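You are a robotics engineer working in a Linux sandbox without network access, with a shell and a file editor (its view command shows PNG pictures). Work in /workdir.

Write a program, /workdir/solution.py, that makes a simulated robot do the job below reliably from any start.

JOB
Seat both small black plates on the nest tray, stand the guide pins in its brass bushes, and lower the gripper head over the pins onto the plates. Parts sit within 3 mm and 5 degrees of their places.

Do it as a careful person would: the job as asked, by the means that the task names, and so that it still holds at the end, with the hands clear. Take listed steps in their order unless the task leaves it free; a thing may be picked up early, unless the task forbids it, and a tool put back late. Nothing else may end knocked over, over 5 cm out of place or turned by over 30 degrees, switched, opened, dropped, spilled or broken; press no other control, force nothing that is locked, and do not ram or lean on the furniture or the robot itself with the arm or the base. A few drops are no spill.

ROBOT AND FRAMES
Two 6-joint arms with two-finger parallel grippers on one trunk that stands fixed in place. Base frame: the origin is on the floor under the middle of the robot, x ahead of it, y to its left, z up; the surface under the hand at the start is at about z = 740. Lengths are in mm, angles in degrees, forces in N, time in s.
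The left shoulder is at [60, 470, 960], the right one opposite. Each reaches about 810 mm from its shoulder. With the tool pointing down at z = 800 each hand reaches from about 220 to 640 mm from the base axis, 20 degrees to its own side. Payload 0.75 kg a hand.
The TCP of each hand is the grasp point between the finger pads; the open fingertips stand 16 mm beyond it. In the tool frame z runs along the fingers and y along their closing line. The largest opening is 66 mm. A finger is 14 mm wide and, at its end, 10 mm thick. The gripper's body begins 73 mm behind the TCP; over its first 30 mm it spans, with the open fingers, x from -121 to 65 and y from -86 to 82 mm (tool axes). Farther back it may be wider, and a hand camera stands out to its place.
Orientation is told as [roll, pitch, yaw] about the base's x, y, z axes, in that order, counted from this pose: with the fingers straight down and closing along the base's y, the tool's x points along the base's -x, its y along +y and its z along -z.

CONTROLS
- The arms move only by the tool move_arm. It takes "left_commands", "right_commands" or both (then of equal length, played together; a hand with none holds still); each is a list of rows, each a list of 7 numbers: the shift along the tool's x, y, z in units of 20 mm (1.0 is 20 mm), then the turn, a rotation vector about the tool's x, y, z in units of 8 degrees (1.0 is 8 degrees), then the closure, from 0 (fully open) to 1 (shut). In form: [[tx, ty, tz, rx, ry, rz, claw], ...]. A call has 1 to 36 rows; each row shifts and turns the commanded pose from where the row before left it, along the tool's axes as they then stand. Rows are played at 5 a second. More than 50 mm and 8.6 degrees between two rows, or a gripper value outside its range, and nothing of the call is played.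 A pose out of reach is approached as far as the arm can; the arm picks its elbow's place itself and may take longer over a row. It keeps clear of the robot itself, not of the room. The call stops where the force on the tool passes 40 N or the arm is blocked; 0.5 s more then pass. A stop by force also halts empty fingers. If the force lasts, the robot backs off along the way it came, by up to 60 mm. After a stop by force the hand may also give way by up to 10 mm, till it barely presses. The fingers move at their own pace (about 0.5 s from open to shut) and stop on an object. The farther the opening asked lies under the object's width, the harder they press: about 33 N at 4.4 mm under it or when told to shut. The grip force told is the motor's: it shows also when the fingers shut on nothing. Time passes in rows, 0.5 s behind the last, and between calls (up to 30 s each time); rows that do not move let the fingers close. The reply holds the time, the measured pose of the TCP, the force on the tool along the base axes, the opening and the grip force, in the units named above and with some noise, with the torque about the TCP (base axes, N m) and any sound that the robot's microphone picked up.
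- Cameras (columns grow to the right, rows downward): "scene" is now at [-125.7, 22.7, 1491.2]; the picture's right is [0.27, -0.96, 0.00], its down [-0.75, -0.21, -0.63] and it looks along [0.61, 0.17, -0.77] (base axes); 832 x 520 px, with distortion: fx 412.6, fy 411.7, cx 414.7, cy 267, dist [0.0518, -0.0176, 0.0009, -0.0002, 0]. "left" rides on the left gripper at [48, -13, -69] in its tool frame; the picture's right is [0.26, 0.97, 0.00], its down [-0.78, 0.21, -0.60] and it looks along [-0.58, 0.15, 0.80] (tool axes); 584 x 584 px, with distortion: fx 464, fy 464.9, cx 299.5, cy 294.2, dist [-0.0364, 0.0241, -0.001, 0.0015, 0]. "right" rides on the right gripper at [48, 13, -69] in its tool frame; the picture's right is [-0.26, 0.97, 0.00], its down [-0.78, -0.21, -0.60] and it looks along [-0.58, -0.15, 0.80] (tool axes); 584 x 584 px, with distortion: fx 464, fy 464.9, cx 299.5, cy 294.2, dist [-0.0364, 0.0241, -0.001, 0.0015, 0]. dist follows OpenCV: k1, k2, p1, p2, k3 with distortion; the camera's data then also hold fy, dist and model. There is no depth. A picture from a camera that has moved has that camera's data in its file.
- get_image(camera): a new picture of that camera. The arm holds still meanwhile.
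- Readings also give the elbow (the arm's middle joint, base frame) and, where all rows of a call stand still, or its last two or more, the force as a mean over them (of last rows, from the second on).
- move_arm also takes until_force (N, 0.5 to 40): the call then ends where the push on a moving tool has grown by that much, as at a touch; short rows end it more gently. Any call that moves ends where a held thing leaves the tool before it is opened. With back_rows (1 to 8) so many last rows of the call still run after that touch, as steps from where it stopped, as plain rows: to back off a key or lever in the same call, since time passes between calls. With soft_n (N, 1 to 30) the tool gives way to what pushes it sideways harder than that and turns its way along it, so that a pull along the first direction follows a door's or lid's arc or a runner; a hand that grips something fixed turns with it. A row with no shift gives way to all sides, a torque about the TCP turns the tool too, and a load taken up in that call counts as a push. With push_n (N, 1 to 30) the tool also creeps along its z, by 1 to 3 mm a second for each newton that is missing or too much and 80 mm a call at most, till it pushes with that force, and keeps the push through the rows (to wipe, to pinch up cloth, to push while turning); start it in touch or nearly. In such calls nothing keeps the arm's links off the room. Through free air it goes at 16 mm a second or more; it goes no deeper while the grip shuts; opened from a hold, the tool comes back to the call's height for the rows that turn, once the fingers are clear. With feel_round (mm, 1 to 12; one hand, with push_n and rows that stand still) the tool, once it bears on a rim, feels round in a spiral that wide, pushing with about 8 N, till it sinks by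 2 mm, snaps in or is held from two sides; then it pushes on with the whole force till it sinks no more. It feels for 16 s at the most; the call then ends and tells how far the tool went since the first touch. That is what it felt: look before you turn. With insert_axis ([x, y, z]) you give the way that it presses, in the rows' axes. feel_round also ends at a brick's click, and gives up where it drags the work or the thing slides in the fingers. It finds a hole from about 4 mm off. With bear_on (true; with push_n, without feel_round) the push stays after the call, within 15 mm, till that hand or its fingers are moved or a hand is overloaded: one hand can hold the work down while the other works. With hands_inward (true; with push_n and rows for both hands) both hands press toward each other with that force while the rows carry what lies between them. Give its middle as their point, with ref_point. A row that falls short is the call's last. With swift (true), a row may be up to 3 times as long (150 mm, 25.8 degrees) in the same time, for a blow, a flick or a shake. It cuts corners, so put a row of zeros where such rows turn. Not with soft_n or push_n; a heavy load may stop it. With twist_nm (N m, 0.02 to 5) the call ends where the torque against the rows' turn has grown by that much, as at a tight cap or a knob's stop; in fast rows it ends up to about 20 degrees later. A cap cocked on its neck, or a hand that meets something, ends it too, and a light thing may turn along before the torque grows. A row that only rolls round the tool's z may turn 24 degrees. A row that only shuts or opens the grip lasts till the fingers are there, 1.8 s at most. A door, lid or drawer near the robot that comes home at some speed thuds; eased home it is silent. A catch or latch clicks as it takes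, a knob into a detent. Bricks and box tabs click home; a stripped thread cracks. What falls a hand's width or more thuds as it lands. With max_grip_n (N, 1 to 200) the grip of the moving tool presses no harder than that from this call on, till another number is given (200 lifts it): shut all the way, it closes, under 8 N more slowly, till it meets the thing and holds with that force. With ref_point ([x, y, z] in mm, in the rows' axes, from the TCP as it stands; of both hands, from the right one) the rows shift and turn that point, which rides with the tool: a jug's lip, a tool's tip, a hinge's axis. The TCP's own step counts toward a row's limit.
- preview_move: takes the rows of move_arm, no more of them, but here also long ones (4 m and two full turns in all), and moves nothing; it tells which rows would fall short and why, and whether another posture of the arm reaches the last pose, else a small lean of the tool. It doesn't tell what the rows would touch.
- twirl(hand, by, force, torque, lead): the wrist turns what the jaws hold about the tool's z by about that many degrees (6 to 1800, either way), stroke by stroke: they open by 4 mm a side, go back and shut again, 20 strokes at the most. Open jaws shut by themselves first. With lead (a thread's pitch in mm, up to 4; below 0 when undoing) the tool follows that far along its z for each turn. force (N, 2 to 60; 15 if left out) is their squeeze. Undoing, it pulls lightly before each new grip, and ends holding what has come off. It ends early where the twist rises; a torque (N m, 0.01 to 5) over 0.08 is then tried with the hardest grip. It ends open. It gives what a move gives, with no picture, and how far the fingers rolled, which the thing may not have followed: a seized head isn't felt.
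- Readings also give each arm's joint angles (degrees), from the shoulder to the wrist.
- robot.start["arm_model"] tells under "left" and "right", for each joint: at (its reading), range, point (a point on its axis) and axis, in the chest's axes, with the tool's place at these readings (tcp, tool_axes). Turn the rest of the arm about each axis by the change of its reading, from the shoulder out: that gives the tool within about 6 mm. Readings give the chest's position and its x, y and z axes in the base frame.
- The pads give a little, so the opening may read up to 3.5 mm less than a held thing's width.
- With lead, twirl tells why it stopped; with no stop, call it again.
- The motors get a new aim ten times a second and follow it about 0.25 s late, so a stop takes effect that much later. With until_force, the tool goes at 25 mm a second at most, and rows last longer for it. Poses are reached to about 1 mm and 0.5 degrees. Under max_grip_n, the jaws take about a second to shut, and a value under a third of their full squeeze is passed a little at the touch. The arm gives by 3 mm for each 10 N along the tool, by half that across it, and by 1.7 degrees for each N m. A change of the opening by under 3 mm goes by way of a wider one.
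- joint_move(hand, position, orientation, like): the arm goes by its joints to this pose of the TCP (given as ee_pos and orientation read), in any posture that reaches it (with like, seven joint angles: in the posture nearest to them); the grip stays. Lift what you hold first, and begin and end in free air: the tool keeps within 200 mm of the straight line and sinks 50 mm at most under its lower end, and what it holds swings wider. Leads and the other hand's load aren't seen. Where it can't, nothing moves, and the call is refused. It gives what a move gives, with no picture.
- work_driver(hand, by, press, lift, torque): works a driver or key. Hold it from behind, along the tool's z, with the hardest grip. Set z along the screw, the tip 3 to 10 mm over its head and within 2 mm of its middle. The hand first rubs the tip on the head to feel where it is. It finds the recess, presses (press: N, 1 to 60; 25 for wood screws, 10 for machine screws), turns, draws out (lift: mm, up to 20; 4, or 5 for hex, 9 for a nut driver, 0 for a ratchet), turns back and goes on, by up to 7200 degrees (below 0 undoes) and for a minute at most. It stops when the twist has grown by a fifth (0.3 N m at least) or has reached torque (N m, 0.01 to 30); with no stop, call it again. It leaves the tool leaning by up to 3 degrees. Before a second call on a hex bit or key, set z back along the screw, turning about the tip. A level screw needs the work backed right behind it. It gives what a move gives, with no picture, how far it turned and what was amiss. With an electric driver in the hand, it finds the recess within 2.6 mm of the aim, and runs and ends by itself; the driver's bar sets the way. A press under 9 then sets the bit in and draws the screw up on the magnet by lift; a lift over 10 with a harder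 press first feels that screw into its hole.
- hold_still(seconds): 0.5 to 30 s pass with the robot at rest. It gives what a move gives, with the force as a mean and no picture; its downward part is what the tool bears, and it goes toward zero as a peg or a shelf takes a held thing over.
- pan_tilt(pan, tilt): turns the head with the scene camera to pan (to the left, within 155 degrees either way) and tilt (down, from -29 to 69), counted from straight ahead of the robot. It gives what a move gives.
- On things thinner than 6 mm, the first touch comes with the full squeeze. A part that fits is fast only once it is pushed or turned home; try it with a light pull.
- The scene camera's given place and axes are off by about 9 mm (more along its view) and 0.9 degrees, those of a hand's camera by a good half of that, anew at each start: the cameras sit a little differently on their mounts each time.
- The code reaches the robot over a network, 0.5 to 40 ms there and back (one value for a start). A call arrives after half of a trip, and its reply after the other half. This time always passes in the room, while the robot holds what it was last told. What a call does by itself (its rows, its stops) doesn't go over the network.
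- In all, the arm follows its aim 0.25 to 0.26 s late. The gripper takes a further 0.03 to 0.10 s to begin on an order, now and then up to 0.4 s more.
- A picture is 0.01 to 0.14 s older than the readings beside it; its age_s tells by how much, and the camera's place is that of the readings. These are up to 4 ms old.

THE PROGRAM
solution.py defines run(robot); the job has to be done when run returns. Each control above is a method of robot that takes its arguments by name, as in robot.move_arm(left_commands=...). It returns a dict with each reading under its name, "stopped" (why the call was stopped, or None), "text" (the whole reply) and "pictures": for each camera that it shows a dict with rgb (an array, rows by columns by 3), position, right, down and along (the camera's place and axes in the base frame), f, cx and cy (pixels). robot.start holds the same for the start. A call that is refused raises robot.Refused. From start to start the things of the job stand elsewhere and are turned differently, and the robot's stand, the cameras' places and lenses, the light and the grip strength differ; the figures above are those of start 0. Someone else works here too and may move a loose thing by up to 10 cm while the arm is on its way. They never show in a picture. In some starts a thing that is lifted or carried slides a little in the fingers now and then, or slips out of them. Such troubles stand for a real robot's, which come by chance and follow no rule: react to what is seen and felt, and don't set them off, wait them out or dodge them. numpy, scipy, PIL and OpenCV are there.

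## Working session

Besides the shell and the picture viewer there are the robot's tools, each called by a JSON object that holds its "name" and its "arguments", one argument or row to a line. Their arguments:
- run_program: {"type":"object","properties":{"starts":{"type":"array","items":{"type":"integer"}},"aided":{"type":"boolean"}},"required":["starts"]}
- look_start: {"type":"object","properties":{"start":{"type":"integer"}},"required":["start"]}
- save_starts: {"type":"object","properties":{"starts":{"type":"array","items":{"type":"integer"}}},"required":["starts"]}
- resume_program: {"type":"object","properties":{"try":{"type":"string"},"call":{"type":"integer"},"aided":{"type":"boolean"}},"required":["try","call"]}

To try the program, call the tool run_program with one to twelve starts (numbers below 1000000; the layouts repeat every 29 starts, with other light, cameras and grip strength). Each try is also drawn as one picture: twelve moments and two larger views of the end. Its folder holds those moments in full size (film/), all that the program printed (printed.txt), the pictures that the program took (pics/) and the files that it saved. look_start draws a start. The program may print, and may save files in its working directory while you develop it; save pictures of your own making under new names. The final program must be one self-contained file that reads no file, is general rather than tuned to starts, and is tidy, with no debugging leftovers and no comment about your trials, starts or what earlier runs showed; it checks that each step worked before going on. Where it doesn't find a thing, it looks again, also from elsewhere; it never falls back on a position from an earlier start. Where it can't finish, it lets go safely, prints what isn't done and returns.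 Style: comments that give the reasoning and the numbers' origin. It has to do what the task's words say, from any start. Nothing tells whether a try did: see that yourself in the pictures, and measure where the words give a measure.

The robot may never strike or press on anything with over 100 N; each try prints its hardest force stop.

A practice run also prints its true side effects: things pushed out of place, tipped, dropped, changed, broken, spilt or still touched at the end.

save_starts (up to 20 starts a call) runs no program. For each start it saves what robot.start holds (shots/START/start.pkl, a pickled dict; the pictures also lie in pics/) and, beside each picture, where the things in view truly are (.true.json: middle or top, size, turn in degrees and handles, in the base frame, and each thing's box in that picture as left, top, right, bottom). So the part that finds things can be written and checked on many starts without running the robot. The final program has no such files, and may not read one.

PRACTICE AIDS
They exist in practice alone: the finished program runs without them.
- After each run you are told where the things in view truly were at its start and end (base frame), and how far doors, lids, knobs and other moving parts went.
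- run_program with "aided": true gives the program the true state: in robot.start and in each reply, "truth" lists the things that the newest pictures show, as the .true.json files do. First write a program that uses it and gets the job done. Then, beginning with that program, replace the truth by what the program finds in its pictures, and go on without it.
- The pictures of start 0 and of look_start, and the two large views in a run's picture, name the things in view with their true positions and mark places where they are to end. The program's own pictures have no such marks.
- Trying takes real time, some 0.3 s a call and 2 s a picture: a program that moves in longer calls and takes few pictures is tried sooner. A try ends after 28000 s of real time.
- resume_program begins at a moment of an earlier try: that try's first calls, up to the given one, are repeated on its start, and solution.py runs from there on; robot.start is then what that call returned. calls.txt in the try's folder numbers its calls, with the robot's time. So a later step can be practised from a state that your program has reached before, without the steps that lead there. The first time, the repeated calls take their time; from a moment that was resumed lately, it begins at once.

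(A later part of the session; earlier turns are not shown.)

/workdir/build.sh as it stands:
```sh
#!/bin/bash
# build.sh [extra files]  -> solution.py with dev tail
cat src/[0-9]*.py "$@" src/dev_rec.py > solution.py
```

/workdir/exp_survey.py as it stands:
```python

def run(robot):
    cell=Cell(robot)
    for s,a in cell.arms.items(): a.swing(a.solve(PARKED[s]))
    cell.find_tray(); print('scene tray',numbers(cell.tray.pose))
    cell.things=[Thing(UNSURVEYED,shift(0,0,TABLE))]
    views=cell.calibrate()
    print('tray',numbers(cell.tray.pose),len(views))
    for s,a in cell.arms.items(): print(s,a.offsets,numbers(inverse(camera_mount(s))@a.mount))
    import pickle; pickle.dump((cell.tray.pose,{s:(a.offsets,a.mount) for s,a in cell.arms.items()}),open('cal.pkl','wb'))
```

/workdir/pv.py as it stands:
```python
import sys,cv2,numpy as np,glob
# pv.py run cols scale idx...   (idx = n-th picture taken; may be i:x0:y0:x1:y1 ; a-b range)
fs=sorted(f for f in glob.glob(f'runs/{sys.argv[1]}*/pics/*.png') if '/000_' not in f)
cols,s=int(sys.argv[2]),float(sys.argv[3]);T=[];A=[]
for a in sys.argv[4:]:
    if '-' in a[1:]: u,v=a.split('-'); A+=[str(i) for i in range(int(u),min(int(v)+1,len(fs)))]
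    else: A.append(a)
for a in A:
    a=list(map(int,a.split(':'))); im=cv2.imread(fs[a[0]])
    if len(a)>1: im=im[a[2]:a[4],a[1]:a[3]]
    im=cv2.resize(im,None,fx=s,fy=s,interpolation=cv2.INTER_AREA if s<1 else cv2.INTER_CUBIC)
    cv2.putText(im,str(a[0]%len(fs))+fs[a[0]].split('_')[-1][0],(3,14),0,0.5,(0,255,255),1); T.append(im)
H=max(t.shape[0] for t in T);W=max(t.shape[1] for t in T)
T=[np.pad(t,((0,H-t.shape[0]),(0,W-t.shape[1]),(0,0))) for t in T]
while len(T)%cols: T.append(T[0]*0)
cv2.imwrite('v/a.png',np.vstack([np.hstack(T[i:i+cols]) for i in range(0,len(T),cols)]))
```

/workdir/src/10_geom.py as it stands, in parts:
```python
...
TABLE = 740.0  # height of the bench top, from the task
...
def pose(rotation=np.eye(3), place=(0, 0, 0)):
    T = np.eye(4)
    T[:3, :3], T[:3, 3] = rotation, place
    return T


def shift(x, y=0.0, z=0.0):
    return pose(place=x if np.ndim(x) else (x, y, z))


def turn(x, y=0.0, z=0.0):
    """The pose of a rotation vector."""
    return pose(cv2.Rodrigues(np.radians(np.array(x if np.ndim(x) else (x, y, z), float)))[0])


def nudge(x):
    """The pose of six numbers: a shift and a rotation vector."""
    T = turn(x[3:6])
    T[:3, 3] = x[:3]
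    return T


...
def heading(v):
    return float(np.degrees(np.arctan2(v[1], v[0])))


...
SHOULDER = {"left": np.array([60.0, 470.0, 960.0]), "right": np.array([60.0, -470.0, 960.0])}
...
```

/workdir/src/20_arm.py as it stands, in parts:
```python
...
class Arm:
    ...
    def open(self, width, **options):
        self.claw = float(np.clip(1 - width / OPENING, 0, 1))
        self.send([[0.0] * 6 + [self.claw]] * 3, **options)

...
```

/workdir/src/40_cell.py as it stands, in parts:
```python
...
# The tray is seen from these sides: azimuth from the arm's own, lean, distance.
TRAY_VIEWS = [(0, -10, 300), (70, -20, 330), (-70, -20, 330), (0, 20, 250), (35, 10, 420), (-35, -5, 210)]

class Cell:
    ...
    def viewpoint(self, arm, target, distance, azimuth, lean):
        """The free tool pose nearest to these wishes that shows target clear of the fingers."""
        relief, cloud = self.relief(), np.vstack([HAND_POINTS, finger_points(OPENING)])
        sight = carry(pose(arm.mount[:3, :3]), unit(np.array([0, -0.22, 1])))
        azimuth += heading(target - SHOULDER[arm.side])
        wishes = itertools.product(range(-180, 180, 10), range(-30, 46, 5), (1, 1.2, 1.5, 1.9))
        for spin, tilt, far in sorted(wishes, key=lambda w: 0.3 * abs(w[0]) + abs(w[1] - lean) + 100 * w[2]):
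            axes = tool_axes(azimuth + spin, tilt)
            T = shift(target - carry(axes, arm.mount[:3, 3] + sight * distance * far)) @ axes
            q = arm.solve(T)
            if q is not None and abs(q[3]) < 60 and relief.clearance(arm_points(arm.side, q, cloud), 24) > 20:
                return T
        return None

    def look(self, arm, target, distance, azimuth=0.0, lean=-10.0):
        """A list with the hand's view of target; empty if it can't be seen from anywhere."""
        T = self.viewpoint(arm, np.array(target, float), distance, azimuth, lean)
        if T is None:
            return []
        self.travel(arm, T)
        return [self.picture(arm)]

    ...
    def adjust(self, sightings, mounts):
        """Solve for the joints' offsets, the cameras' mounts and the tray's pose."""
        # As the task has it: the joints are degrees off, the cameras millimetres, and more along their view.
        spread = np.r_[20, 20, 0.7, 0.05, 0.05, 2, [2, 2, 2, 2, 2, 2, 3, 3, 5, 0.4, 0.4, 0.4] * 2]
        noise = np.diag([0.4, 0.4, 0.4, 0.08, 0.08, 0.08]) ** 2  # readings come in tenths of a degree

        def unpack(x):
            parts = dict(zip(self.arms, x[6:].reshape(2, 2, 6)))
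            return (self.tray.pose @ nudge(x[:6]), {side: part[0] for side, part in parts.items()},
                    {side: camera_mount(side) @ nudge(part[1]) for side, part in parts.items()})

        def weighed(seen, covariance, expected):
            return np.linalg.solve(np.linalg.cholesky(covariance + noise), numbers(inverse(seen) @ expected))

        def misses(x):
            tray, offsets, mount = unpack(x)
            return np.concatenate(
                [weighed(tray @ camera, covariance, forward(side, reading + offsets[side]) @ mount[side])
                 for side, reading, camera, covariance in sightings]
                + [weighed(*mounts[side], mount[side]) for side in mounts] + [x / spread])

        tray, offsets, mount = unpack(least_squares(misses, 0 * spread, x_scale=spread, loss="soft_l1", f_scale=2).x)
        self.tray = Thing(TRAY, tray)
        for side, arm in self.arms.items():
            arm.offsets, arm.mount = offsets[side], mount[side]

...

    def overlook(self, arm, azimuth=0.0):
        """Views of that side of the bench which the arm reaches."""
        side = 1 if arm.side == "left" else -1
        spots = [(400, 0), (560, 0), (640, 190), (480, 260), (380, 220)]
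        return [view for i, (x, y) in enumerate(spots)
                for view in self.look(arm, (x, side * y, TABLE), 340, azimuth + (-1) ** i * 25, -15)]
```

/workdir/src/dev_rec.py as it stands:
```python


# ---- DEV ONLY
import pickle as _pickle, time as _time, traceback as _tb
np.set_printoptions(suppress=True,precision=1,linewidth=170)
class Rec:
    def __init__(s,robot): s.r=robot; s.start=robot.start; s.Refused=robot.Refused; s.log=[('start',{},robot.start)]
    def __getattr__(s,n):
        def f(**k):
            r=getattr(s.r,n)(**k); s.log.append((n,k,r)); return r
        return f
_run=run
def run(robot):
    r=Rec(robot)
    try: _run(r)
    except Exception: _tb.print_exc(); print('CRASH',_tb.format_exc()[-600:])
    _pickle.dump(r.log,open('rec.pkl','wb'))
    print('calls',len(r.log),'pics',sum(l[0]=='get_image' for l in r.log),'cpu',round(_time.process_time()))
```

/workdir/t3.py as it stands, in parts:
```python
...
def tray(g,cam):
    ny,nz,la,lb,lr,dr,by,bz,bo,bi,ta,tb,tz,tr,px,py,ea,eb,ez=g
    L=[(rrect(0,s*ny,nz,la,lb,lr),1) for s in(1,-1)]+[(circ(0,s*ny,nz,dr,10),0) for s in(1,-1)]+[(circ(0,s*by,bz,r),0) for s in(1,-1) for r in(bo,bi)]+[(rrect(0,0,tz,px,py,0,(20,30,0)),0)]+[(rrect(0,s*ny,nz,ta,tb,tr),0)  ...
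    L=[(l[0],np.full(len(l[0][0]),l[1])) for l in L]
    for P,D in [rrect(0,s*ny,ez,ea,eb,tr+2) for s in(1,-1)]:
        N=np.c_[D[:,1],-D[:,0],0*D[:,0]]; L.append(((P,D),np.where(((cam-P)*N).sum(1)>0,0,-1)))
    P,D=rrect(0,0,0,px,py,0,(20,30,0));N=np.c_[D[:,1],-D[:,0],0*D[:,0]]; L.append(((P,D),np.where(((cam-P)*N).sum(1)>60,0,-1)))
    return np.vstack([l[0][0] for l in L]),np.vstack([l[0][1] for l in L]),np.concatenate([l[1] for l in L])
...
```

```bash
cd /workdir; python - <<'E'
p='/workdir/src/40_cell.py'; s=open(p).read()
s=s.replace('''        def unpack(x):
''','''        level = shift(*self.tray.pose[:2, 3], TABLE) @ turn(0, 0, heading(self.tray.pose[:3, 0]))

        def unpack(x):
''').replace("return (self.tray.pose @ nudge(x[:6]),","return (level @ nudge(x[:6]),").replace('''in tenths of a degree

        level''','''in tenths of a degree
        level''')
open(p,'w').write(s)
E
./build.sh exp_survey.py; python pv.py 012 6 0.55 1-22
```

```text
(no output)
```

View /workdir/v/a.png

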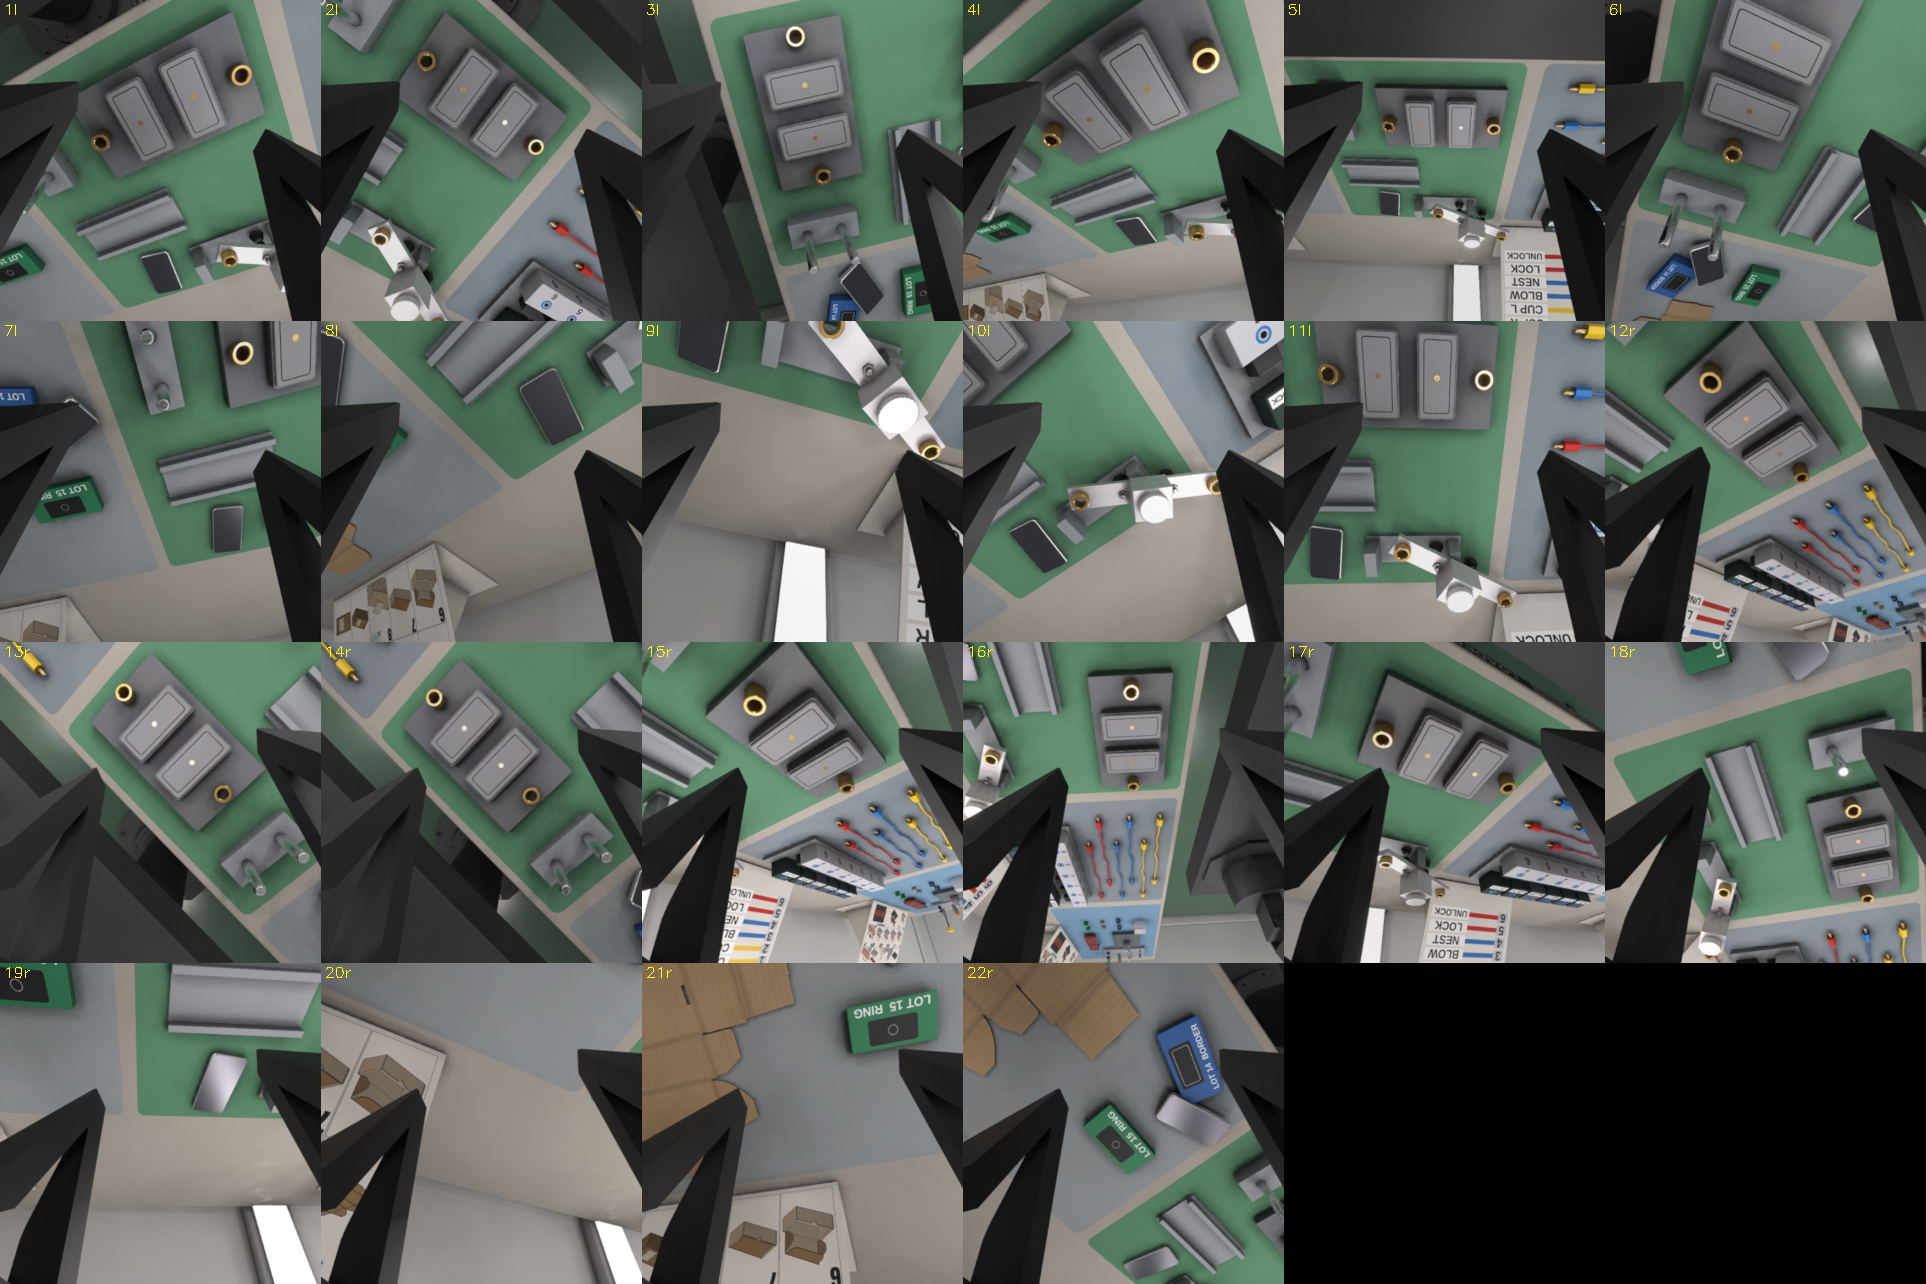

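```bash
cd /workdir; python - <<'E'
p='/workdir/src/40_cell.py'; s=open(p).read()
a=s.index('    def overlook'); 
s=s[:a]+'''    def overlook(self, arm, azimuth=0.0):
        """Views of the work area on the arm's side.

        The camera looks ahead of the fingers, so far spots are seen steeply only with the hand turned round.
        """
        views = []
        for i, spot in enumerate(SURVEY_SPOTS[arm.side]):
            target = self.tray.pose[:3, 3] + (*spot, 0)
            far = np.linalg.norm((target - SHOULDER[arm.side])[:2]) > 560
            views += self.look(arm, target, 370, azimuth + (-1) ** i * (150 if far else 25), -35 if far else -15)
        return views
'''
s=s.replace("TRAY_VIEWS = [(0, -10, 300), (70, -20, 330), (-70, -20, 330), (0, 20, 250), (35, 10, 420), (-35, -5, 210)]",
'''TRAY_VIEWS = [(-140, -30, 300), (-35, -5, 210), (0, 20, 250), (35, 10, 420), (70, -20, 330), (140, -35, 360)]
# From the tray's middle: spots whose views overlap on the mat behind and to the right of it.
SURVEY_SPOTS = {"left": [(130, 50), (300, 40), (280, -60), (150, -140), (30, -200)],
                "right": [(230, -140), (230, -260), (110, -300), (0, -280)]}''')
s=s.replace("range(-30, 46, 5), (1, 1.2","range(-45, 46, 5), (1, 1.2")
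open(p,'w').write(s)
E
./build.sh exp_survey.py
```

```text
(no output)
```

{"name": "run_program", "arguments": {
  "starts": [1,9,10,12,13,20,23,24,26],
  "aided": true
}}

```text
start 1: the program ran to its end; ended at 184 s after 56 calls; force stops 0; side effects: none; picture: runs/013_start1/film.png
truly, at the start (base frame, mm): small black plate middle [440.0, 177.0, 744.0], turned -21.0 degrees; guide pin middle [285.0, -30.0, 792.0], turned -71.0 degrees; small black plate middle [499.0, -63.0, 758.0], turned -162.0 degrees; guide pin middle [333.0, -14.0, 792.0], turned -71.0 degrees; gripper head middle [615.0, 158.0, 793.0], turned -90.0 degrees; red plug middle [392.0, 351.0, 746.0], turned -90.0 degrees; nest tray middle [315.0, 140.0, 757.0], turned -90.0 degrees; blue plug middle [324.0, 351.0, 746.0], turned -90.0 degrees; yellow plug middle [256.0, 351.0, 746.0], turned -90.0 degrees; pin block middle [309.0, -22.0, 752.0], turned -71.0 degrees; blue plug middle [358.0, 441.0, 746.0], turned -90.0 degrees; red plug middle [426.0, 441.0, 746.0], turned -90.0 degrees; yellow plug middle [290.0, 441.0, 746.0], turned -90.0 degrees; case middle [320.0, -205.0, 748.0], turned -87.0 degrees; parking stand middle [589.0, 102.0, 761.0], turned -99.0 degrees; ribbed rest middle [467.0, -36.0, 748.0], turned -80.0 degrees
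truly, at the end (base frame, mm): small black plate middle [440.0, 177.0, 744.0], turned -21.0 degrees; guide pin middle [285.0, -30.0, 792.0], turned -71.0 degrees; small black plate middle [499.0, -63.0, 758.0], turned -162.0 degrees; guide pin middle [333.0, -14.0, 792.0], turned -71.0 degrees; gripper head middle [615.0, 158.0, 793.0], turned -90.0 degrees; yellow plug middle [290.0, 441.0, 746.0], turned -90.0 degrees; blue plug middle [358.0, 441.0, 746.0], turned -90.0 degrees; case middle [320.0, -205.0, 748.0], turned -87.0 degrees; pin block middle [309.0, -22.0, 752.0], turned -71.0 degrees; red plug middle [426.0, 441.0, 746.0], turned -90.0 degrees; blue plug middle [324.0, 351.0, 746.0], turned -90.0 degrees; yellow plug middle [256.0, 351.0, 746.0], turned -90.0 degrees; red plug middle [392.0, 351.0, 746.0], turned -90.0 degrees; case middle [440.0, -205.0, 748.0], turned -92.0 degrees; valve panel middle [535.0, 540.0, 763.0], turned -90.0 degrees; ribbed rest middle [467.0, -36.0, 748.0], turned -80.0 degrees
truly, parts that move: brown mailer front wall turns from 90 (shut) to 0 (open) degrees: 0 at the start, 0 to 0 on the way, 0 at the end; brown mailer back wall turns from 90 (shut) to 0 (open) degrees: -0 at the start, -0 to -0 on the way, -0 at the end; brown mailer right front ear turns from 90 (shut) to 0 (open) degrees: -0 at the start, -0 to -0 on the way, -0 at the end; brown mailer left front ear turns from 90 (shut) to 0 (open) degrees: -0 at the start, -0 to -0 on the way, -0 at the end; brown mailer right outer wall turns from 90 (shut) to 0 (open) degrees: -0 at the start, -0 to -0 on the way, -0 at the end; brown mailer left outer wall turns from 90 (shut) to 0 (open) degrees: -0 at the start, -0 to -0 on the way, -0 at the end; brown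 mailer right back ear turns from 90 (shut) to 0 (open) degrees: 0 at the start, 0 to 0 on the way, 0 at the end; brown mailer left back ear turns from 90 (shut) to 0 (open) degrees: 0 at the start, 0 to 0 on the way, 0 at the end
scene tray [324.3 132.2 740.    0.    0.    0.2]
tray [314.9 139.6 740.    0.   -0.    0.5] 22
left [-1.5 -0.4  0.3  3.4  0.7 -2.3] [-1.5 -0.2  2.9 -0.5  0.1  0.3]
right [ 0.4 -0.1  0.4 -0.5 -0.9  5. ] [ 0.6 -0.8  0.5 -0.6 -0.9 -0.1]
calls 57 pics 23 cpu 48

start 9: the program ran to its end; ended at 167 s after 52 calls; force stops 0; side effects: none; picture: runs/013_start9/film.png
truly, at the start (base frame, mm): small black plate middle [509.0, 189.0, 760.0], turned -94.0 degrees; guide pin middle [353.0, -22.0, 792.0], turned -76.0 degrees; small black plate middle [520.0, 80.0, 755.0], turned -171.0 degrees; guide pin middle [402.0, -10.0, 792.0], turned -76.0 degrees; gripper head middle [710.0, 132.0, 760.0], turned -157.0 degrees; nest tray middle [365.0, 190.0, 757.0], turned -90.0 degrees; pin block middle [378.0, -16.0, 752.0], turned -76.0 degrees; blue plug middle [374.0, 401.0, 746.0], turned -90.0 degrees; yellow plug middle [306.0, 401.0, 746.0], turned -90.0 degrees; red plug middle [442.0, 401.0, 746.0], turned -90.0 degrees; case middle [370.0, -155.0, 748.0], turned -87.0 degrees; ribbed rest middle [506.0, 150.0, 748.0], turned -94.0 degrees; yellow plug middle [340.0, 491.0, 746.0], turned -90.0 degrees; blue plug middle [408.0, 491.0, 746.0], turned -90.0 degrees; case middle [490.0, -155.0, 748.0], turned -92.0 degrees; red plug middle [476.0, 491.0, 746.0], turned -90.0 degrees
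truly, at the end (base frame, mm): small black plate middle [509.0, 189.0, 760.0], turned -94.0 degrees; guide pin middle [353.0, -22.0, 792.0], turned -76.0 degrees; small black plate middle [520.0, 80.0, 755.0], turned -171.0 degrees; guide pin middle [402.0, -10.0, 792.0], turned -76.0 degrees; gripper head middle [710.0, 132.0, 760.0], turned -157.0 degrees; pin block middle [378.0, -16.0, 752.0], turned -76.0 degrees; yellow plug middle [340.0, 491.0, 746.0], turned -90.0 degrees; case middle [370.0, -155.0, 748.0], turned -87.0 degrees; blue plug middle [408.0, 491.0, 746.0], turned -90.0 degrees; yellow plug middle [306.0, 401.0, 746.0], turned -90.0 degrees; blue plug middle [374.0, 401.0, 746.0], turned -90.0 degrees; red plug middle [476.0, 491.0, 746.0], turned -90.0 degrees; red plug middle [442.0, 401.0, 746.0], turned -90.0 degrees; case middle [490.0, -155.0, 748.0], turned -92.0 degrees; brown mailer left inner wall middle [403.0, -289.0, 741.0], turned to -0.0 degrees (shut 90.0, open 0.0); brown mailer left wall top middle [403.0, -320.0, 741.0], turned to -0.0 degrees (shut 90.0, open 0.0)
truly, parts that move: brown mailer right front ear turns from 90 (shut) to 0 (open) degrees: -0 at the start, -0 to -0 on the way, -0 at the end; brown mailer front wall turns from 90 (shut) to 0 (open) degrees: 0 at the start, 0 to 0 on the way, 0 at the end; brown mailer right outer wall turns from 90 (shut) to 0 (open) degrees: -0 at the start, -0 to -0 on the way, -0 at the end; brown mailer right wall top turns from 90 (shut) to 0 (open) degrees: -0 at the start, -0 to -0 on the way, -0 at the end; brown mailer right inner wall turns from 90 (shut) to 0 (open) degrees: -0 at the start, -0 to -0 on the way, -0 at the end; brown mailer right back ear turns from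 90 (shut) to 0 (open) degrees: 0 at the start, 0 to 0 on the way, 0 at the end; brown mailer left front ear turns from 90 (shut) to 0 (open) degrees: -0 at the start, -0 to -0 on the way, -0 at the end; brown mailer back wall turns from 90 (shut) to 0 (open) degrees: -0 at the start, -0 to -0 on the way, -0 at the end
scene tray [360.3 198.5 740.    0.    0.    0.7]
tray [360.1 191.8 739.6  -0.   -0.   -0. ] 21
left [-0.8  0.1  0.2  0.8  1.8 -0.2] [ 1.4 -0.4  5.6  0.   0.2  0.4]
right [-0.  -0.4  0.4  1.1  0.1  0.5] [ -2.8   1.8 -12.9   0.1   0.2   0.5]
calls 53 pics 22 cpu 49

start 10: the program ran to its end; ended at 166 s after 51 calls; force stops 0; side effects: none; picture: runs/013_start10/film.png
truly, at the start (base frame, mm): small black plate middle [472.0, -51.0, 754.0], turned -176.0 degrees; guide pin middle [315.0, -56.0, 792.0], turned -107.0 degrees; small black plate middle [590.0, -99.0, 744.0], turned -75.0 degrees; guide pin middle [363.0, -71.0, 792.0], turned -107.0 degrees; gripper head middle [696.0, 201.0, 760.0], turned -26.0 degrees; pin block middle [339.0, -64.0, 752.0], turned -107.0 degrees; case middle [370.0, -255.0, 748.0], turned -87.0 degrees; nest tray middle [365.0, 90.0, 757.0], turned -90.0 degrees; case middle [490.0, -255.0, 748.0], turned -92.0 degrees; ribbed rest middle [510.0, -7.0, 748.0], turned -86.0 degrees; yellow plug middle [306.0, 301.0, 746.0], turned -90.0 degrees; blue plug middle [374.0, 301.0, 746.0], turned -90.0 degrees; brown mailer left inner wall middle [403.0, -389.0, 741.0], turned to -0.0 degrees (shut 90.0, open 0.0); red plug middle [442.0, 301.0, 746.0], turned -90.0 degrees; brown mailer left wall top middle [403.0, -420.0, 741.0], turned to -0.0 degrees (shut 90.0, open 0.0); yellow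 plug middle [340.0, 391.0, 746.0], turned -90.0 degrees
truly, at the end (base frame, mm): small black plate middle [472.0, -51.0, 754.0], turned -176.0 degrees; guide pin middle [315.0, -56.0, 792.0], turned -107.0 degrees; small black plate middle [590.0, -99.0, 744.0], turned -75.0 degrees; guide pin middle [363.0, -71.0, 792.0], turned -107.0 degrees; gripper head middle [696.0, 201.0, 760.0], turned -26.0 degrees; case middle [370.0, -255.0, 748.0], turned -87.0 degrees; pin block middle [339.0, -64.0, 752.0], turned -107.0 degrees; yellow plug middle [340.0, 391.0, 746.0], turned -90.0 degrees; blue plug middle [408.0, 391.0, 746.0], turned -90.0 degrees; case middle [490.0, -255.0, 748.0], turned -92.0 degrees; red plug middle [476.0, 391.0, 746.0], turned -90.0 degrees; yellow plug middle [306.0, 301.0, 746.0], turned -90.0 degrees; blue plug middle [374.0, 301.0, 746.0], turned -90.0 degrees; brown mailer left inner wall middle [403.0, -389.0, 741.0], turned to -0.0 degrees (shut 90.0, open 0.0); red plug middle [442.0, 301.0, 746.0], turned -90.0 degrees; brown mailer left wall top middle [403.0, -420.0, 741.0], turned to -0.0 degrees (shut 90.0, open 0.0)
truly, parts that move: brown mailer left inner wall turns from 90 (shut) to 0 (open) degrees: -0 at the start, -0 to -0 on the way, -0 at the end; brown mailer left wall top turns from 90 (shut) to 0 (open) degrees: -0 at the start, -0 to -0 on the way, -0 at the end; brown mailer front wall turns from 90 (shut) to 0 (open) degrees: 0 at the start, 0 to 0 on the way, 0 at the end; brown mailer left front ear turns from 90 (shut) to 0 (open) degrees: -0 at the start, -0 to -0 on the way, -0 at the end; brown mailer left outer wall turns from 90 (shut) to 0 (open) degrees: -0 at the start, -0 to -0 on the way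, -0 at the end; brown mailer right front ear turns from 90 (shut) to 0 (open) degrees: -0 at the start, -0 to -0 on the way, -0 at the end; brown mailer back wall turns from 90 (shut) to 0 (open) degrees: -0 at the start, -0 to -0 on the way, -0 at the end; brown mailer left back ear turns from 90 (shut) to 0 (open) degrees: 0 at the start, 0 to 0 on the way, 0 at the end
scene tray [355.3 100.6 740.    0.    0.    0.7]
tray [370.2  89.9 740.   -0.   -0.1  -0.1] 21
left [-0.5  0.3 -0.7  1.  -0.3 -3.1] [ 3.6 -1.8 -0.8 -0.  -0.1 -0.2]
right [ 0.3 -0.1  0.  -0.3 -1.8  2.3] [ 3.9  3.3 10.  -0.8  0.1 -0.5]
calls 52 pics 22 cpu 49

start 12: the program ran to its end; ended at 172 s after 51 calls; force stops 0; side effects: none; picture: runs/013_start12/film.png
truly, at the start (base frame, mm): small black plate middle [466.0, 229.0, 757.0], turned -5.0 degrees; guide pin middle [320.0, 29.0, 792.0], turned -111.0 degrees; small black plate middle [331.0, -86.0, 753.0], turned 39.0 degrees; guide pin middle [367.0, 11.0, 792.0], turned -111.0 degrees; gripper head middle [682.0, 225.0, 788.0], turned 123.0 degrees; red plug middle [442.0, 401.0, 746.0], turned -90.0 degrees; blue plug middle [374.0, 401.0, 746.0], turned -90.0 degrees; pin block middle [343.0, 20.0, 752.0], turned -111.0 degrees; yellow plug middle [306.0, 401.0, 746.0], turned -90.0 degrees; blue plug middle [408.0, 491.0, 746.0], turned -90.0 degrees; red plug middle [476.0, 491.0, 746.0], turned -90.0 degrees; case middle [355.0, -161.0, 748.0], turned -96.0 degrees; yellow plug middle [340.0, 491.0, 746.0], turned -90.0 degrees; nest tray middle [365.0, 190.0, 757.0], turned -90.0 degrees; ribbed rest middle [495.0, 171.0, 748.0], turned -91.0 degrees; parking stand middle [622.0, 241.0, 761.0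], turned -103.0 degrees
truly, at the end (base frame, mm): small black plate middle [466.0, 229.0, 757.0], turned -5.0 degrees; guide pin middle [320.0, 29.0, 792.0], turned -111.0 degrees; small black plate middle [331.0, -86.0, 753.0], turned 39.0 degrees; guide pin middle [367.0, 11.0, 792.0], turned -111.0 degrees; gripper head middle [682.0, 225.0, 788.0], turned 123.0 degrees; yellow plug middle [340.0, 491.0, 746.0], turned -90.0 degrees; case middle [355.0, -161.0, 748.0], turned -96.0 degrees; pin block middle [343.0, 20.0, 752.0], turned -111.0 degrees; blue plug middle [408.0, 491.0, 746.0], turned -90.0 degrees; yellow plug middle [306.0, 401.0, 746.0], turned -90.0 degrees; blue plug middle [374.0, 401.0, 746.0], turned -90.0 degrees; red plug middle [476.0, 491.0, 746.0], turned -90.0 degrees; red plug middle [442.0, 401.0, 746.0], turned -90.0 degrees; case middle [490.0, -155.0, 748.0], turned -92.0 degrees; brown mailer left inner wall middle [403.0, -289.0, 741.0], turned to -0.0 degrees (shut 90.0, open 0.0); brown mailer left wall top middle [403.0, -320.0, 741.0], turned to -0.0 degrees (shut 90.0, open 0.0)
truly, parts that move: brown mailer right front ear turns from 90 (shut) to 0 (open) degrees: -0 at the start, -0 to -0 on the way, -0 at the end; brown mailer front wall turns from 90 (shut) to 0 (open) degrees: 0 at the start, 0 to 0 on the way, 0 at the end; brown mailer right outer wall turns from 90 (shut) to 0 (open) degrees: -0 at the start, -0 to -0 on the way, -0 at the end; brown mailer right wall top turns from 90 (shut) to 0 (open) degrees: -0 at the start, -0 to -0 on the way, -0 at the end; brown mailer right inner wall turns from 90 (shut) to 0 (open) degrees: -0 at the start, -0 to -0 on the way, -0 at the end; brown mailer left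 front ear turns from 90 (shut) to 0 (open) degrees: -0 at the start, -0 to -0 on the way, -0 at the end; brown mailer right back ear turns from 90 (shut) to 0 (open) degrees: 0 at the start, 0 to 0 on the way, 0 at the end; brown mailer back wall turns from 90 (shut) to 0 (open) degrees: -0 at the start, -0 to -0 on the way, -0 at the end
scene tray [346.8 179.8 740.    0.    0.   -0.5]
tray [365.2 187.3 740.   -0.   -0.1  -1. ] 21
left [ 0.9 -0.   0.2 -0.7 -1.4 -3.5] [-5.3  2.8 12.5 -0.   0.4 -0.3]
right [-0.4 -0.4  0.2  0.5  1.1  2. ] [ 1.7  1.5 11.7 -0.4  0.1  0.3]
calls 52 pics 22 cpu 55

start 13: the program ran to its end; ended at 165 s after 52 calls; force stops 0; side effects: none; picture: runs/013_start13/film.png
truly, at the start (base frame, mm): small black plate middle [444.0, 85.0, 752.0], turned 83.0 degrees; guide pin middle [279.0, -41.0, 792.0], turned -81.0 degrees; small black plate middle [525.0, -57.0, 752.0], turned 156.0 degrees; guide pin middle [328.0, -33.0, 792.0], turned -81.0 degrees; gripper head middle [638.0, 135.0, 789.0], turned -29.0 degrees; pin block middle [304.0, -37.0, 752.0], turned -81.0 degrees; case middle [320.0, -205.0, 748.0], turned -87.0 degrees; nest tray middle [315.0, 140.0, 757.0], turned -90.0 degrees; case middle [440.0, -205.0, 748.0], turned -92.0 degrees; ribbed rest middle [456.0, -11.0, 748.0], turned -82.0 degrees; brown mailer left inner wall middle [353.0, -339.0, 741.0], turned to -0.0 degrees (shut 90.0, open 0.0); blue plug middle [324.0, 351.0, 746.0], turned -90.0 degrees; yellow plug middle [256.0, 351.0, 746.0], turned -90.0 degrees; red plug middle [392.0, 351.0, 746.0], turned -90.0 degrees; brown mailer left wall top middle [353.0, -370.0, 741.0], turned to -0.0 degrees (shut 90.0, open 0.0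); parking stand middle [564.0, 117.0, 761.0], turned -107.0 degrees
truly, at the end (base frame, mm): small black plate middle [444.0, 85.0, 752.0], turned 83.0 degrees; guide pin middle [279.0, -41.0, 792.0], turned -81.0 degrees; small black plate middle [525.0, -57.0, 752.0], turned 156.0 degrees; guide pin middle [328.0, -33.0, 792.0], turned -81.0 degrees; gripper head middle [638.0, 135.0, 789.0], turned -29.0 degrees; blue plug middle [358.0, 441.0, 746.0], turned -90.0 degrees; yellow plug middle [290.0, 441.0, 746.0], turned -90.0 degrees; red plug middle [426.0, 441.0, 746.0], turned -90.0 degrees; pin block middle [304.0, -37.0, 752.0], turned -81.0 degrees; case middle [320.0, -205.0, 748.0], turned -87.0 degrees; blue plug middle [324.0, 351.0, 746.0], turned -90.0 degrees; red plug middle [392.0, 351.0, 746.0], turned -90.0 degrees; yellow plug middle [256.0, 351.0, 746.0], turned -90.0 degrees; valve panel middle [535.0, 540.0, 763.0], turned -90.0 degrees; case middle [440.0, -205.0, 748.0], turned -92.0 degrees; ribbed rest middle [456.0, -11.0, 748.0], turned -82.0 degrees
truly, parts that move: brown mailer left inner wall turns from 90 (shut) to 0 (open) degrees: -0 at the start, -0 to -0 on the way, -0 at the end; brown mailer left wall top turns from 90 (shut) to 0 (open) degrees: -0 at the start, -0 to -0 on the way, -0 at the end; brown mailer front wall turns from 90 (shut) to 0 (open) degrees: 0 at the start, 0 to 0 on the way, 0 at the end; brown mailer back wall turns from 90 (shut) to 0 (open) degrees: -0 at the start, -0 to -0 on the way, -0 at the end; brown mailer right front ear turns from 90 (shut) to 0 (open) degrees: -0 at the start, -0 to -0 on the way, -0 at the end; brown mailer right outer wall turns from 90 (shut) to 0 (open)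 degrees: -0 at the start, -0 to -0 on the way, -0 at the end; brown mailer left front ear turns from 90 (shut) to 0 (open) degrees: -0 at the start, -0 to -0 on the way, -0 at the end; brown mailer left outer wall turns from 90 (shut) to 0 (open) degrees: -0 at the start, -0 to -0 on the way, -0 at the end
scene tray [325.6 139.3 740.    0.    0.   -0.3]
tray [310.4 140.1 740.3  -0.   -0.2  -0.5] 21
left [ 0.9  0.2 -0.2 -1.9  1.3  1.6] [-1.4 -3.  -4.5 -0.3  0.1 -0.4]
right [ 0.4 -0.5 -0.   0.   0.7  0. ] [-3.1  0.9  5.3 -0.5 -0.1 -0. ]
calls 53 pics 22 cpu 48

start 20: the program ran to its end; ended at 168 s after 52 calls; force stops 0; side effects: none; picture: runs/013_start20/film.png
truly, at the start (base frame, mm): small black plate middle [508.0, -136.0, 753.0], turned 146.0 degrees; guide pin middle [301.0, -68.0, 792.0], turned -114.0 degrees; small black plate middle [444.0, 149.0, 752.0], turned 112.0 degrees; guide pin middle [347.0, -89.0, 792.0], turned -114.0 degrees; gripper head middle [624.0, 74.0, 789.0], turned 26.0 degrees; nest tray middle [315.0, 140.0, 757.0], turned -90.0 degrees; pin block middle [324.0, -79.0, 752.0], turned -114.0 degrees; case middle [320.0, -205.0, 748.0], turned -87.0 degrees; ribbed rest middle [438.0, 45.0, 748.0], turned -96.0 degrees; case middle [499.0, -221.0, 748.0], turned -80.0 degrees; blue plug middle [324.0, 351.0, 746.0], turned -90.0 degrees; red plug middle [392.0, 351.0, 746.0], turned -90.0 degrees; yellow plug middle [256.0, 351.0, 746.0], turned -90.0 degrees; parking stand middle [569.0, 105.0, 761.0], turned -104.0 degrees; brown mailer left inner wall middle [353.0, -339.0, 741.0], turned to -0.0 degrees (shut 90.0, open 0.0); brown mailer left wall top middle [353.0, -370.0, 741.0], turned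 to -0.0 degrees (shut 90.0, open 0.0)
truly, at the end (base frame, mm): small black plate middle [508.0, -136.0, 753.0], turned 146.0 degrees; guide pin middle [301.0, -68.0, 792.0], turned -114.0 degrees; small black plate middle [444.0, 149.0, 752.0], turned 112.0 degrees; guide pin middle [347.0, -89.0, 792.0], turned -114.0 degrees; gripper head middle [624.0, 74.0, 789.0], turned 26.0 degrees; yellow plug middle [290.0, 441.0, 746.0], turned -90.0 degrees; blue plug middle [358.0, 441.0, 746.0], turned -90.0 degrees; pin block middle [324.0, -79.0, 752.0], turned -114.0 degrees; red plug middle [426.0, 441.0, 746.0], turned -90.0 degrees; case middle [320.0, -205.0, 748.0], turned -87.0 degrees; blue plug middle [324.0, 351.0, 746.0], turned -90.0 degrees; yellow plug middle [256.0, 351.0, 746.0], turned -90.0 degrees; red plug middle [392.0, 351.0, 746.0], turned -90.0 degrees; valve panel middle [535.0, 540.0, 763.0], turned -90.0 degrees; brown mailer left inner wall middle [353.0, -339.0, 741.0], turned to -0.0 degrees (shut 90.0, open 0.0); ribbed rest middle [438.0, 45.0, 748.0], turned -96.0 degrees
truly, parts that move: brown mailer left inner wall turns from 90 (shut) to 0 (open) degrees: -0 at the start, -0 to -0 on the way, -0 at the end; brown mailer left wall top turns from 90 (shut) to 0 (open) degrees: -0 at the start, -0 to -0 on the way, -0 at the end; brown mailer front wall turns from 90 (shut) to 0 (open) degrees: 0 at the start, 0 to 0 on the way, 0 at the end; brown mailer back wall turns from 90 (shut) to 0 (open) degrees: -0 at the start, -0 to -0 on the way, -0 at the end; brown mailer right front ear turns from 90 (shut) to 0 (open) degrees: -0 at the start, -0 to -0 on the way, -0 at the end; brown mailer right outer wall turns from 90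 (shut) to 0 (open) degrees: -0 at the start, -0 to -0 on the way, -0 at the end; brown mailer left front ear turns from 90 (shut) to 0 (open) degrees: -0 at the start, -0 to -0 on the way, -0 at the end; brown mailer left outer wall turns from 90 (shut) to 0 (open) degrees: -0 at the start, -0 to -0 on the way, -0 at the end
scene tray [308.9 140.5 740.    0.    0.    0.5]
tray [310.7 145.5 740.   -0.   -0.    1.3] 21
left [-1.8  0.3 -0.1  1.   3.7 -2.1] [ 1.1  6.4  2.2 -0.4 -0.2 -0. ]
right [ 0.9 -0.2  0.4  0.9 -3.  -0.4] [-1.2 -1.6  6.7  0.1 -0.4 -0.1]
calls 53 pics 22 cpu 49

start 23: the program ran to its end; ended at 161 s after 49 calls; force stops 0; side effects: none; picture: runs/013_start23/film.png
truly, at the start (base frame, mm): small black plate middle [584.0, 103.0, 744.0], turned -159.0 degrees; guide pin middle [315.0, 71.0, 792.0], turned -98.0 degrees; small black plate middle [310.0, -35.0, 752.0], turned -58.0 degrees; guide pin middle [365.0, 64.0, 792.0], turned -98.0 degrees; gripper head middle [520.0, -10.0, 785.0], turned -175.0 degrees; nest tray middle [315.0, 240.0, 757.0], turned -90.0 degrees; ribbed rest middle [455.0, 115.0, 748.0], turned -90.0 degrees; parking stand middle [555.0, 245.0, 761.0], turned -90.0 degrees; red plug middle [392.0, 452.0, 746.0], turned -90.0 degrees; blue plug middle [324.0, 452.0, 746.0], turned -90.0 degrees; pin block middle [340.0, 68.0, 752.0], turned -98.0 degrees; yellow plug middle [256.0, 452.0, 746.0], turned -90.0 degrees; case middle [317.0, -108.0, 748.0], turned -98.0 degrees; blue plug middle [358.0, 542.0, 746.0], turned -90.0 degrees; case middle [440.0, -105.0, 748.0], turned -92.0 degrees; red plug middle [426.0, 542.0, 746.0], turned -90.0 degrees
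truly, at the end (base frame, mm): small black plate middle [584.0, 103.0, 744.0], turned -159.0 degrees; guide pin middle [315.0, 71.0, 792.0], turned -98.0 degrees; small black plate middle [310.0, -35.0, 752.0], turned -58.0 degrees; guide pin middle [365.0, 64.0, 792.0], turned -98.0 degrees; gripper head middle [520.0, -10.0, 785.0], turned -175.0 degrees; blue plug middle [358.0, 542.0, 746.0], turned -90.0 degrees; yellow plug middle [290.0, 542.0, 746.0], turned -90.0 degrees; blue plug middle [324.0, 452.0, 746.0], turned -90.0 degrees; red plug middle [392.0, 452.0, 746.0], turned -90.0 degrees; yellow plug middle [256.0, 452.0, 746.0], turned -90.0 degrees; red plug middle [426.0, 542.0, 746.0], turned -90.0 degrees; case middle [317.0, -108.0, 748.0], turned -98.0 degrees; pin block middle [340.0, 68.0, 752.0], turned -98.0 degrees; valve panel middle [535.0, 640.0, 763.0], turned -90.0 degrees; case middle [440.0, -105.0, 748.0], turned -92.0 degrees; nest tray middle [315.0, 240.0, 757.0], turned -90.0 degrees
truly, parts that move: brown mailer right outer wall turns from 90 (shut) to 0 (open) degrees: -0 at the start, -0 to -0 on the way, -0 at the end; brown mailer right wall top turns from 90 (shut) to 0 (open) degrees: -0 at the start, -0 to -0 on the way, -0 at the end; brown mailer right front ear turns from 90 (shut) to 0 (open) degrees: -0 at the start, -0 to -0 on the way, -0 at the end; brown mailer right inner wall turns from 90 (shut) to 0 (open) degrees: -0 at the start, -0 to -0 on the way, -0 at the end; brown mailer right back ear turns from 90 (shut) to 0 (open) degrees: 0 at the start, 0 to 0 on the way, 0 at the end; brown mailer front wall turns from 90 (shut) to 0 (open) degrees: 0 at the start, 0 to 0 on the way, 0 at the end; brown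 mailer back wall turns from 90 (shut) to 0 (open) degrees: -0 at the start, -0 to -0 on the way, -0 at the end; brown mailer right lid wing turns from 90 (shut) to 0 (open) degrees: 0 at the start, 0 to 0 on the way, 0 at the end
scene tray [333.3 246.8 740.    0.    0.    0.6]
tray [313.2 245.5 738.7   0.    0.    1.4] 21
left [ 0.6  0.3  0.2 -4.   0.9  1.6] [ 0.5  5.6 -1.9 -0.5  0.3  0.6]
right [ 2.2  1.4 -0.8 -3.  -4.9  1.9] [-1.6  4.1  7.  -0.8 -0.5  0.4]
calls 50 pics 22 cpu 54

start 24: the program ran to its end; ended at 175 s after 52 calls; force stops 0; side effects: none; picture: runs/013_start24/film.png
truly, at the start (base frame, mm): small black plate middle [525.0, 5.0, 760.0], turned 23.0 degrees; guide pin middle [291.0, -9.0, 792.0], turned -114.0 degrees; small black plate middle [302.0, -123.0, 753.0], turned -169.0 degrees; guide pin middle [337.0, -30.0, 792.0], turned -114.0 degrees; gripper head middle [562.0, 157.0, 760.0], turned -122.0 degrees; case middle [325.0, -201.0, 748.0], turned -82.0 degrees; pin block middle [314.0, -19.0, 752.0], turned -114.0 degrees; parking stand middle [460.0, 216.0, 761.0], turned -99.0 degrees; case middle [440.0, -205.0, 748.0], turned -92.0 degrees; red plug middle [392.0, 351.0, 746.0], turned -90.0 degrees; blue plug middle [324.0, 351.0, 746.0], turned -90.0 degrees; nest tray middle [315.0, 140.0, 757.0], turned -90.0 degrees; ribbed rest middle [499.0, -13.0, 748.0], turned -73.0 degrees; red plug middle [426.0, 441.0, 746.0], turned -90.0 degrees; yellow plug middle [256.0, 351.0, 746.0], turned -90.0 degrees; brown mailer left inner wall middle [353.0, -339.0, 741.0], turned to -0.0 degrees (shut 90.0, open 0.0)
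truly, at the end (base frame, mm): small black plate middle [525.0, 5.0, 760.0], turned 23.0 degrees; guide pin middle [291.0, -9.0, 792.0], turned -114.0 degrees; small black plate middle [302.0, -123.0, 753.0], turned -169.0 degrees; guide pin middle [337.0, -30.0, 792.0], turned -114.0 degrees; gripper head middle [562.0, 157.0, 760.0], turned -122.0 degrees; yellow plug middle [290.0, 441.0, 746.0], turned -90.0 degrees; blue plug middle [358.0, 441.0, 746.0], turned -90.0 degrees; case middle [325.0, -201.0, 748.0], turned -82.0 degrees; pin block middle [314.0, -19.0, 752.0], turned -114.0 degrees; red plug middle [426.0, 441.0, 746.0], turned -90.0 degrees; blue plug middle [324.0, 351.0, 746.0], turned -90.0 degrees; yellow plug middle [256.0, 351.0, 746.0], turned -90.0 degrees; red plug middle [392.0, 351.0, 746.0], turned -90.0 degrees; case middle [440.0, -205.0, 748.0], turned -92.0 degrees; valve panel middle [535.0, 540.0, 763.0], turned -90.0 degrees; brown mailer left inner wall middle [353.0, -339.0, 741.0], turned to -0.0 degrees (shut 90.0, open 0.0)
truly, parts that move: brown mailer left inner wall turns from 90 (shut) to 0 (open) degrees: -0 at the start, -0 to -0 on the way, -0 at the end; brown mailer front wall turns from 90 (shut) to 0 (open) degrees: 0 at the start, 0 to 0 on the way, 0 at the end; brown mailer back wall turns from 90 (shut) to 0 (open) degrees: -0 at the start, -0 to -0 on the way, -0 at the end; brown mailer right front ear turns from 90 (shut) to 0 (open) degrees: -0 at the start, -0 to -0 on the way, -0 at the end; brown mailer left front ear turns from 90 (shut) to 0 (open) degrees: -0 at the start, -0 to -0 on the way, -0 at the end; brown mailer right outer wall turns from 90 (shut) to 0 (open) degrees: -0 at the start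, -0 to -0 on the way, -0 at the end; brown mailer left outer wall turns from 90 (shut) to 0 (open) degrees: -0 at the start, -0 to -0 on the way, -0 at the end; brown mailer right back ear turns from 90 (shut) to 0 (open) degrees: 0 at the start, 0 to 0 on the way, 0 at the end
scene tray [308.3 137.  740.    0.    0.   -0.2]
tray [309.9 138.3 740.    0.    0.   -1. ] 21
left [ 3.2  0.6 -0.4 -6.  -0.5  1.3] [-5.1 -2.2 -4.5 -1.   0.3  0.3]
right [-0.7 -0.7  0.8  1.3  1.  -1.7] [-2.5 -0.9  0.6 -0.  -0.3  0.5]
calls 53 pics 22 cpu 55

start 26: the program ran to its end; ended at 160 s after 51 calls; force stops 0; side effects: none; picture: runs/013_start26/film.png
truly, at the start (base frame, mm): small black plate middle [584.0, -98.0, 744.0], turned -99.0 degrees; guide pin middle [288.0, -124.0, 792.0], turned -92.0 degrees; small black plate middle [423.0, -212.0, 744.0], turned -72.0 degrees; guide pin middle [338.0, -126.0, 792.0], turned -92.0 degrees; gripper head middle [440.0, 68.0, 760.0], turned 126.0 degrees; nest tray middle [315.0, 40.0, 757.0], turned -90.0 degrees; case middle [320.0, -305.0, 748.0], turned -87.0 degrees; parking stand middle [538.0, 53.0, 761.0], turned -86.0 degrees; blue plug middle [324.0, 252.0, 746.0], turned -90.0 degrees; red plug middle [392.0, 252.0, 746.0], turned -90.0 degrees; pin block middle [313.0, -125.0, 752.0], turned -92.0 degrees; case middle [440.0, -305.0, 748.0], turned -92.0 degrees; ribbed rest middle [455.0, -85.0, 748.0], turned -90.0 degrees; yellow plug middle [256.0, 252.0, 746.0], turned -90.0 degrees; brown mailer left inner wall middle [353.0, -439.0, 741.0], turned to -0.0 degrees (shut 90.0, open 0.0); brown mailer left wall top middle [353.0, -470.0, 741.0], turned to -0.0 degrees (shut 90.0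, open 0.0)
truly, at the end (base frame, mm): small black plate middle [584.0, -98.0, 744.0], turned -99.0 degrees; guide pin middle [288.0, -124.0, 792.0], turned -92.0 degrees; small black plate middle [423.0, -212.0, 744.0], turned -72.0 degrees; guide pin middle [338.0, -126.0, 792.0], turned -92.0 degrees; gripper head middle [440.0, 68.0, 760.0], turned 126.0 degrees; case middle [320.0, -305.0, 748.0], turned -87.0 degrees; pin block middle [313.0, -125.0, 752.0], turned -92.0 degrees; case middle [440.0, -305.0, 748.0], turned -92.0 degrees; yellow plug middle [290.0, 342.0, 746.0], turned -90.0 degrees; blue plug middle [358.0, 342.0, 746.0], turned -90.0 degrees; brown mailer left inner wall middle [353.0, -439.0, 741.0], turned to -0.0 degrees (shut 90.0, open 0.0); ribbed rest middle [455.0, -85.0, 748.0], turned -90.0 degrees; red plug middle [426.0, 342.0, 746.0], turned -90.0 degrees; valve panel middle [535.0, 440.0, 763.0], turned -90.0 degrees; brown mailer left wall top middle [353.0, -470.0, 741.0], turned to -0.0 degrees (shut 90.0, open 0.0); nest tray middle [315.0, 40.0, 757.0], turned -90.0 degrees
truly, parts that move: brown mailer left inner wall turns from 90 (shut) to 0 (open) degrees: -0 at the start, -0 to -0 on the way, -0 at the end; brown mailer left wall top turns from 90 (shut) to 0 (open) degrees: -0 at the start, -0 to -0 on the way, -0 at the end; brown mailer left outer wall turns from 90 (shut) to 0 (open) degrees: -0 at the start, -0 to -0 on the way, -0 at the end; brown mailer left front ear turns from 90 (shut) to 0 (open) degrees: -0 at the start, -0 to -0 on the way, -0 at the end; brown mailer left back ear turns from 90 (shut) to 0 (open) degrees: 0 at the start, 0 to 0 on the way, 0 at the end; brown mailer front wall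 turns from 90 (shut) to 0 (open) degrees: 0 at the start, 0 to 0 on the way, 0 at the end; brown mailer back wall turns from 90 (shut) to 0 (open) degrees: -0 at the start, -0 to -0 on the way, -0 at the end; brown mailer left lid wing turns from 90 (shut) to 0 (open) degrees: 0 at the start, 0 to 0 on the way, 0 at the end
scene tray [310.6  52.2 740.    0.    0.    1.3]
tray [311.7  36.6 739.9   0.   -0.   -0.5] 21
left [-0.3 -0.   0.   2.1  0.3 -2.7] [-0.7 -2.4 -8.1 -0.3  0.2  0.5]
right [-0.4  0.   0.1 -0.7  2.3  2.6] [ 3.1 -1.8 -6.5 -0.2  0.2 -0.3]
calls 52 pics 22 cpu 51
```

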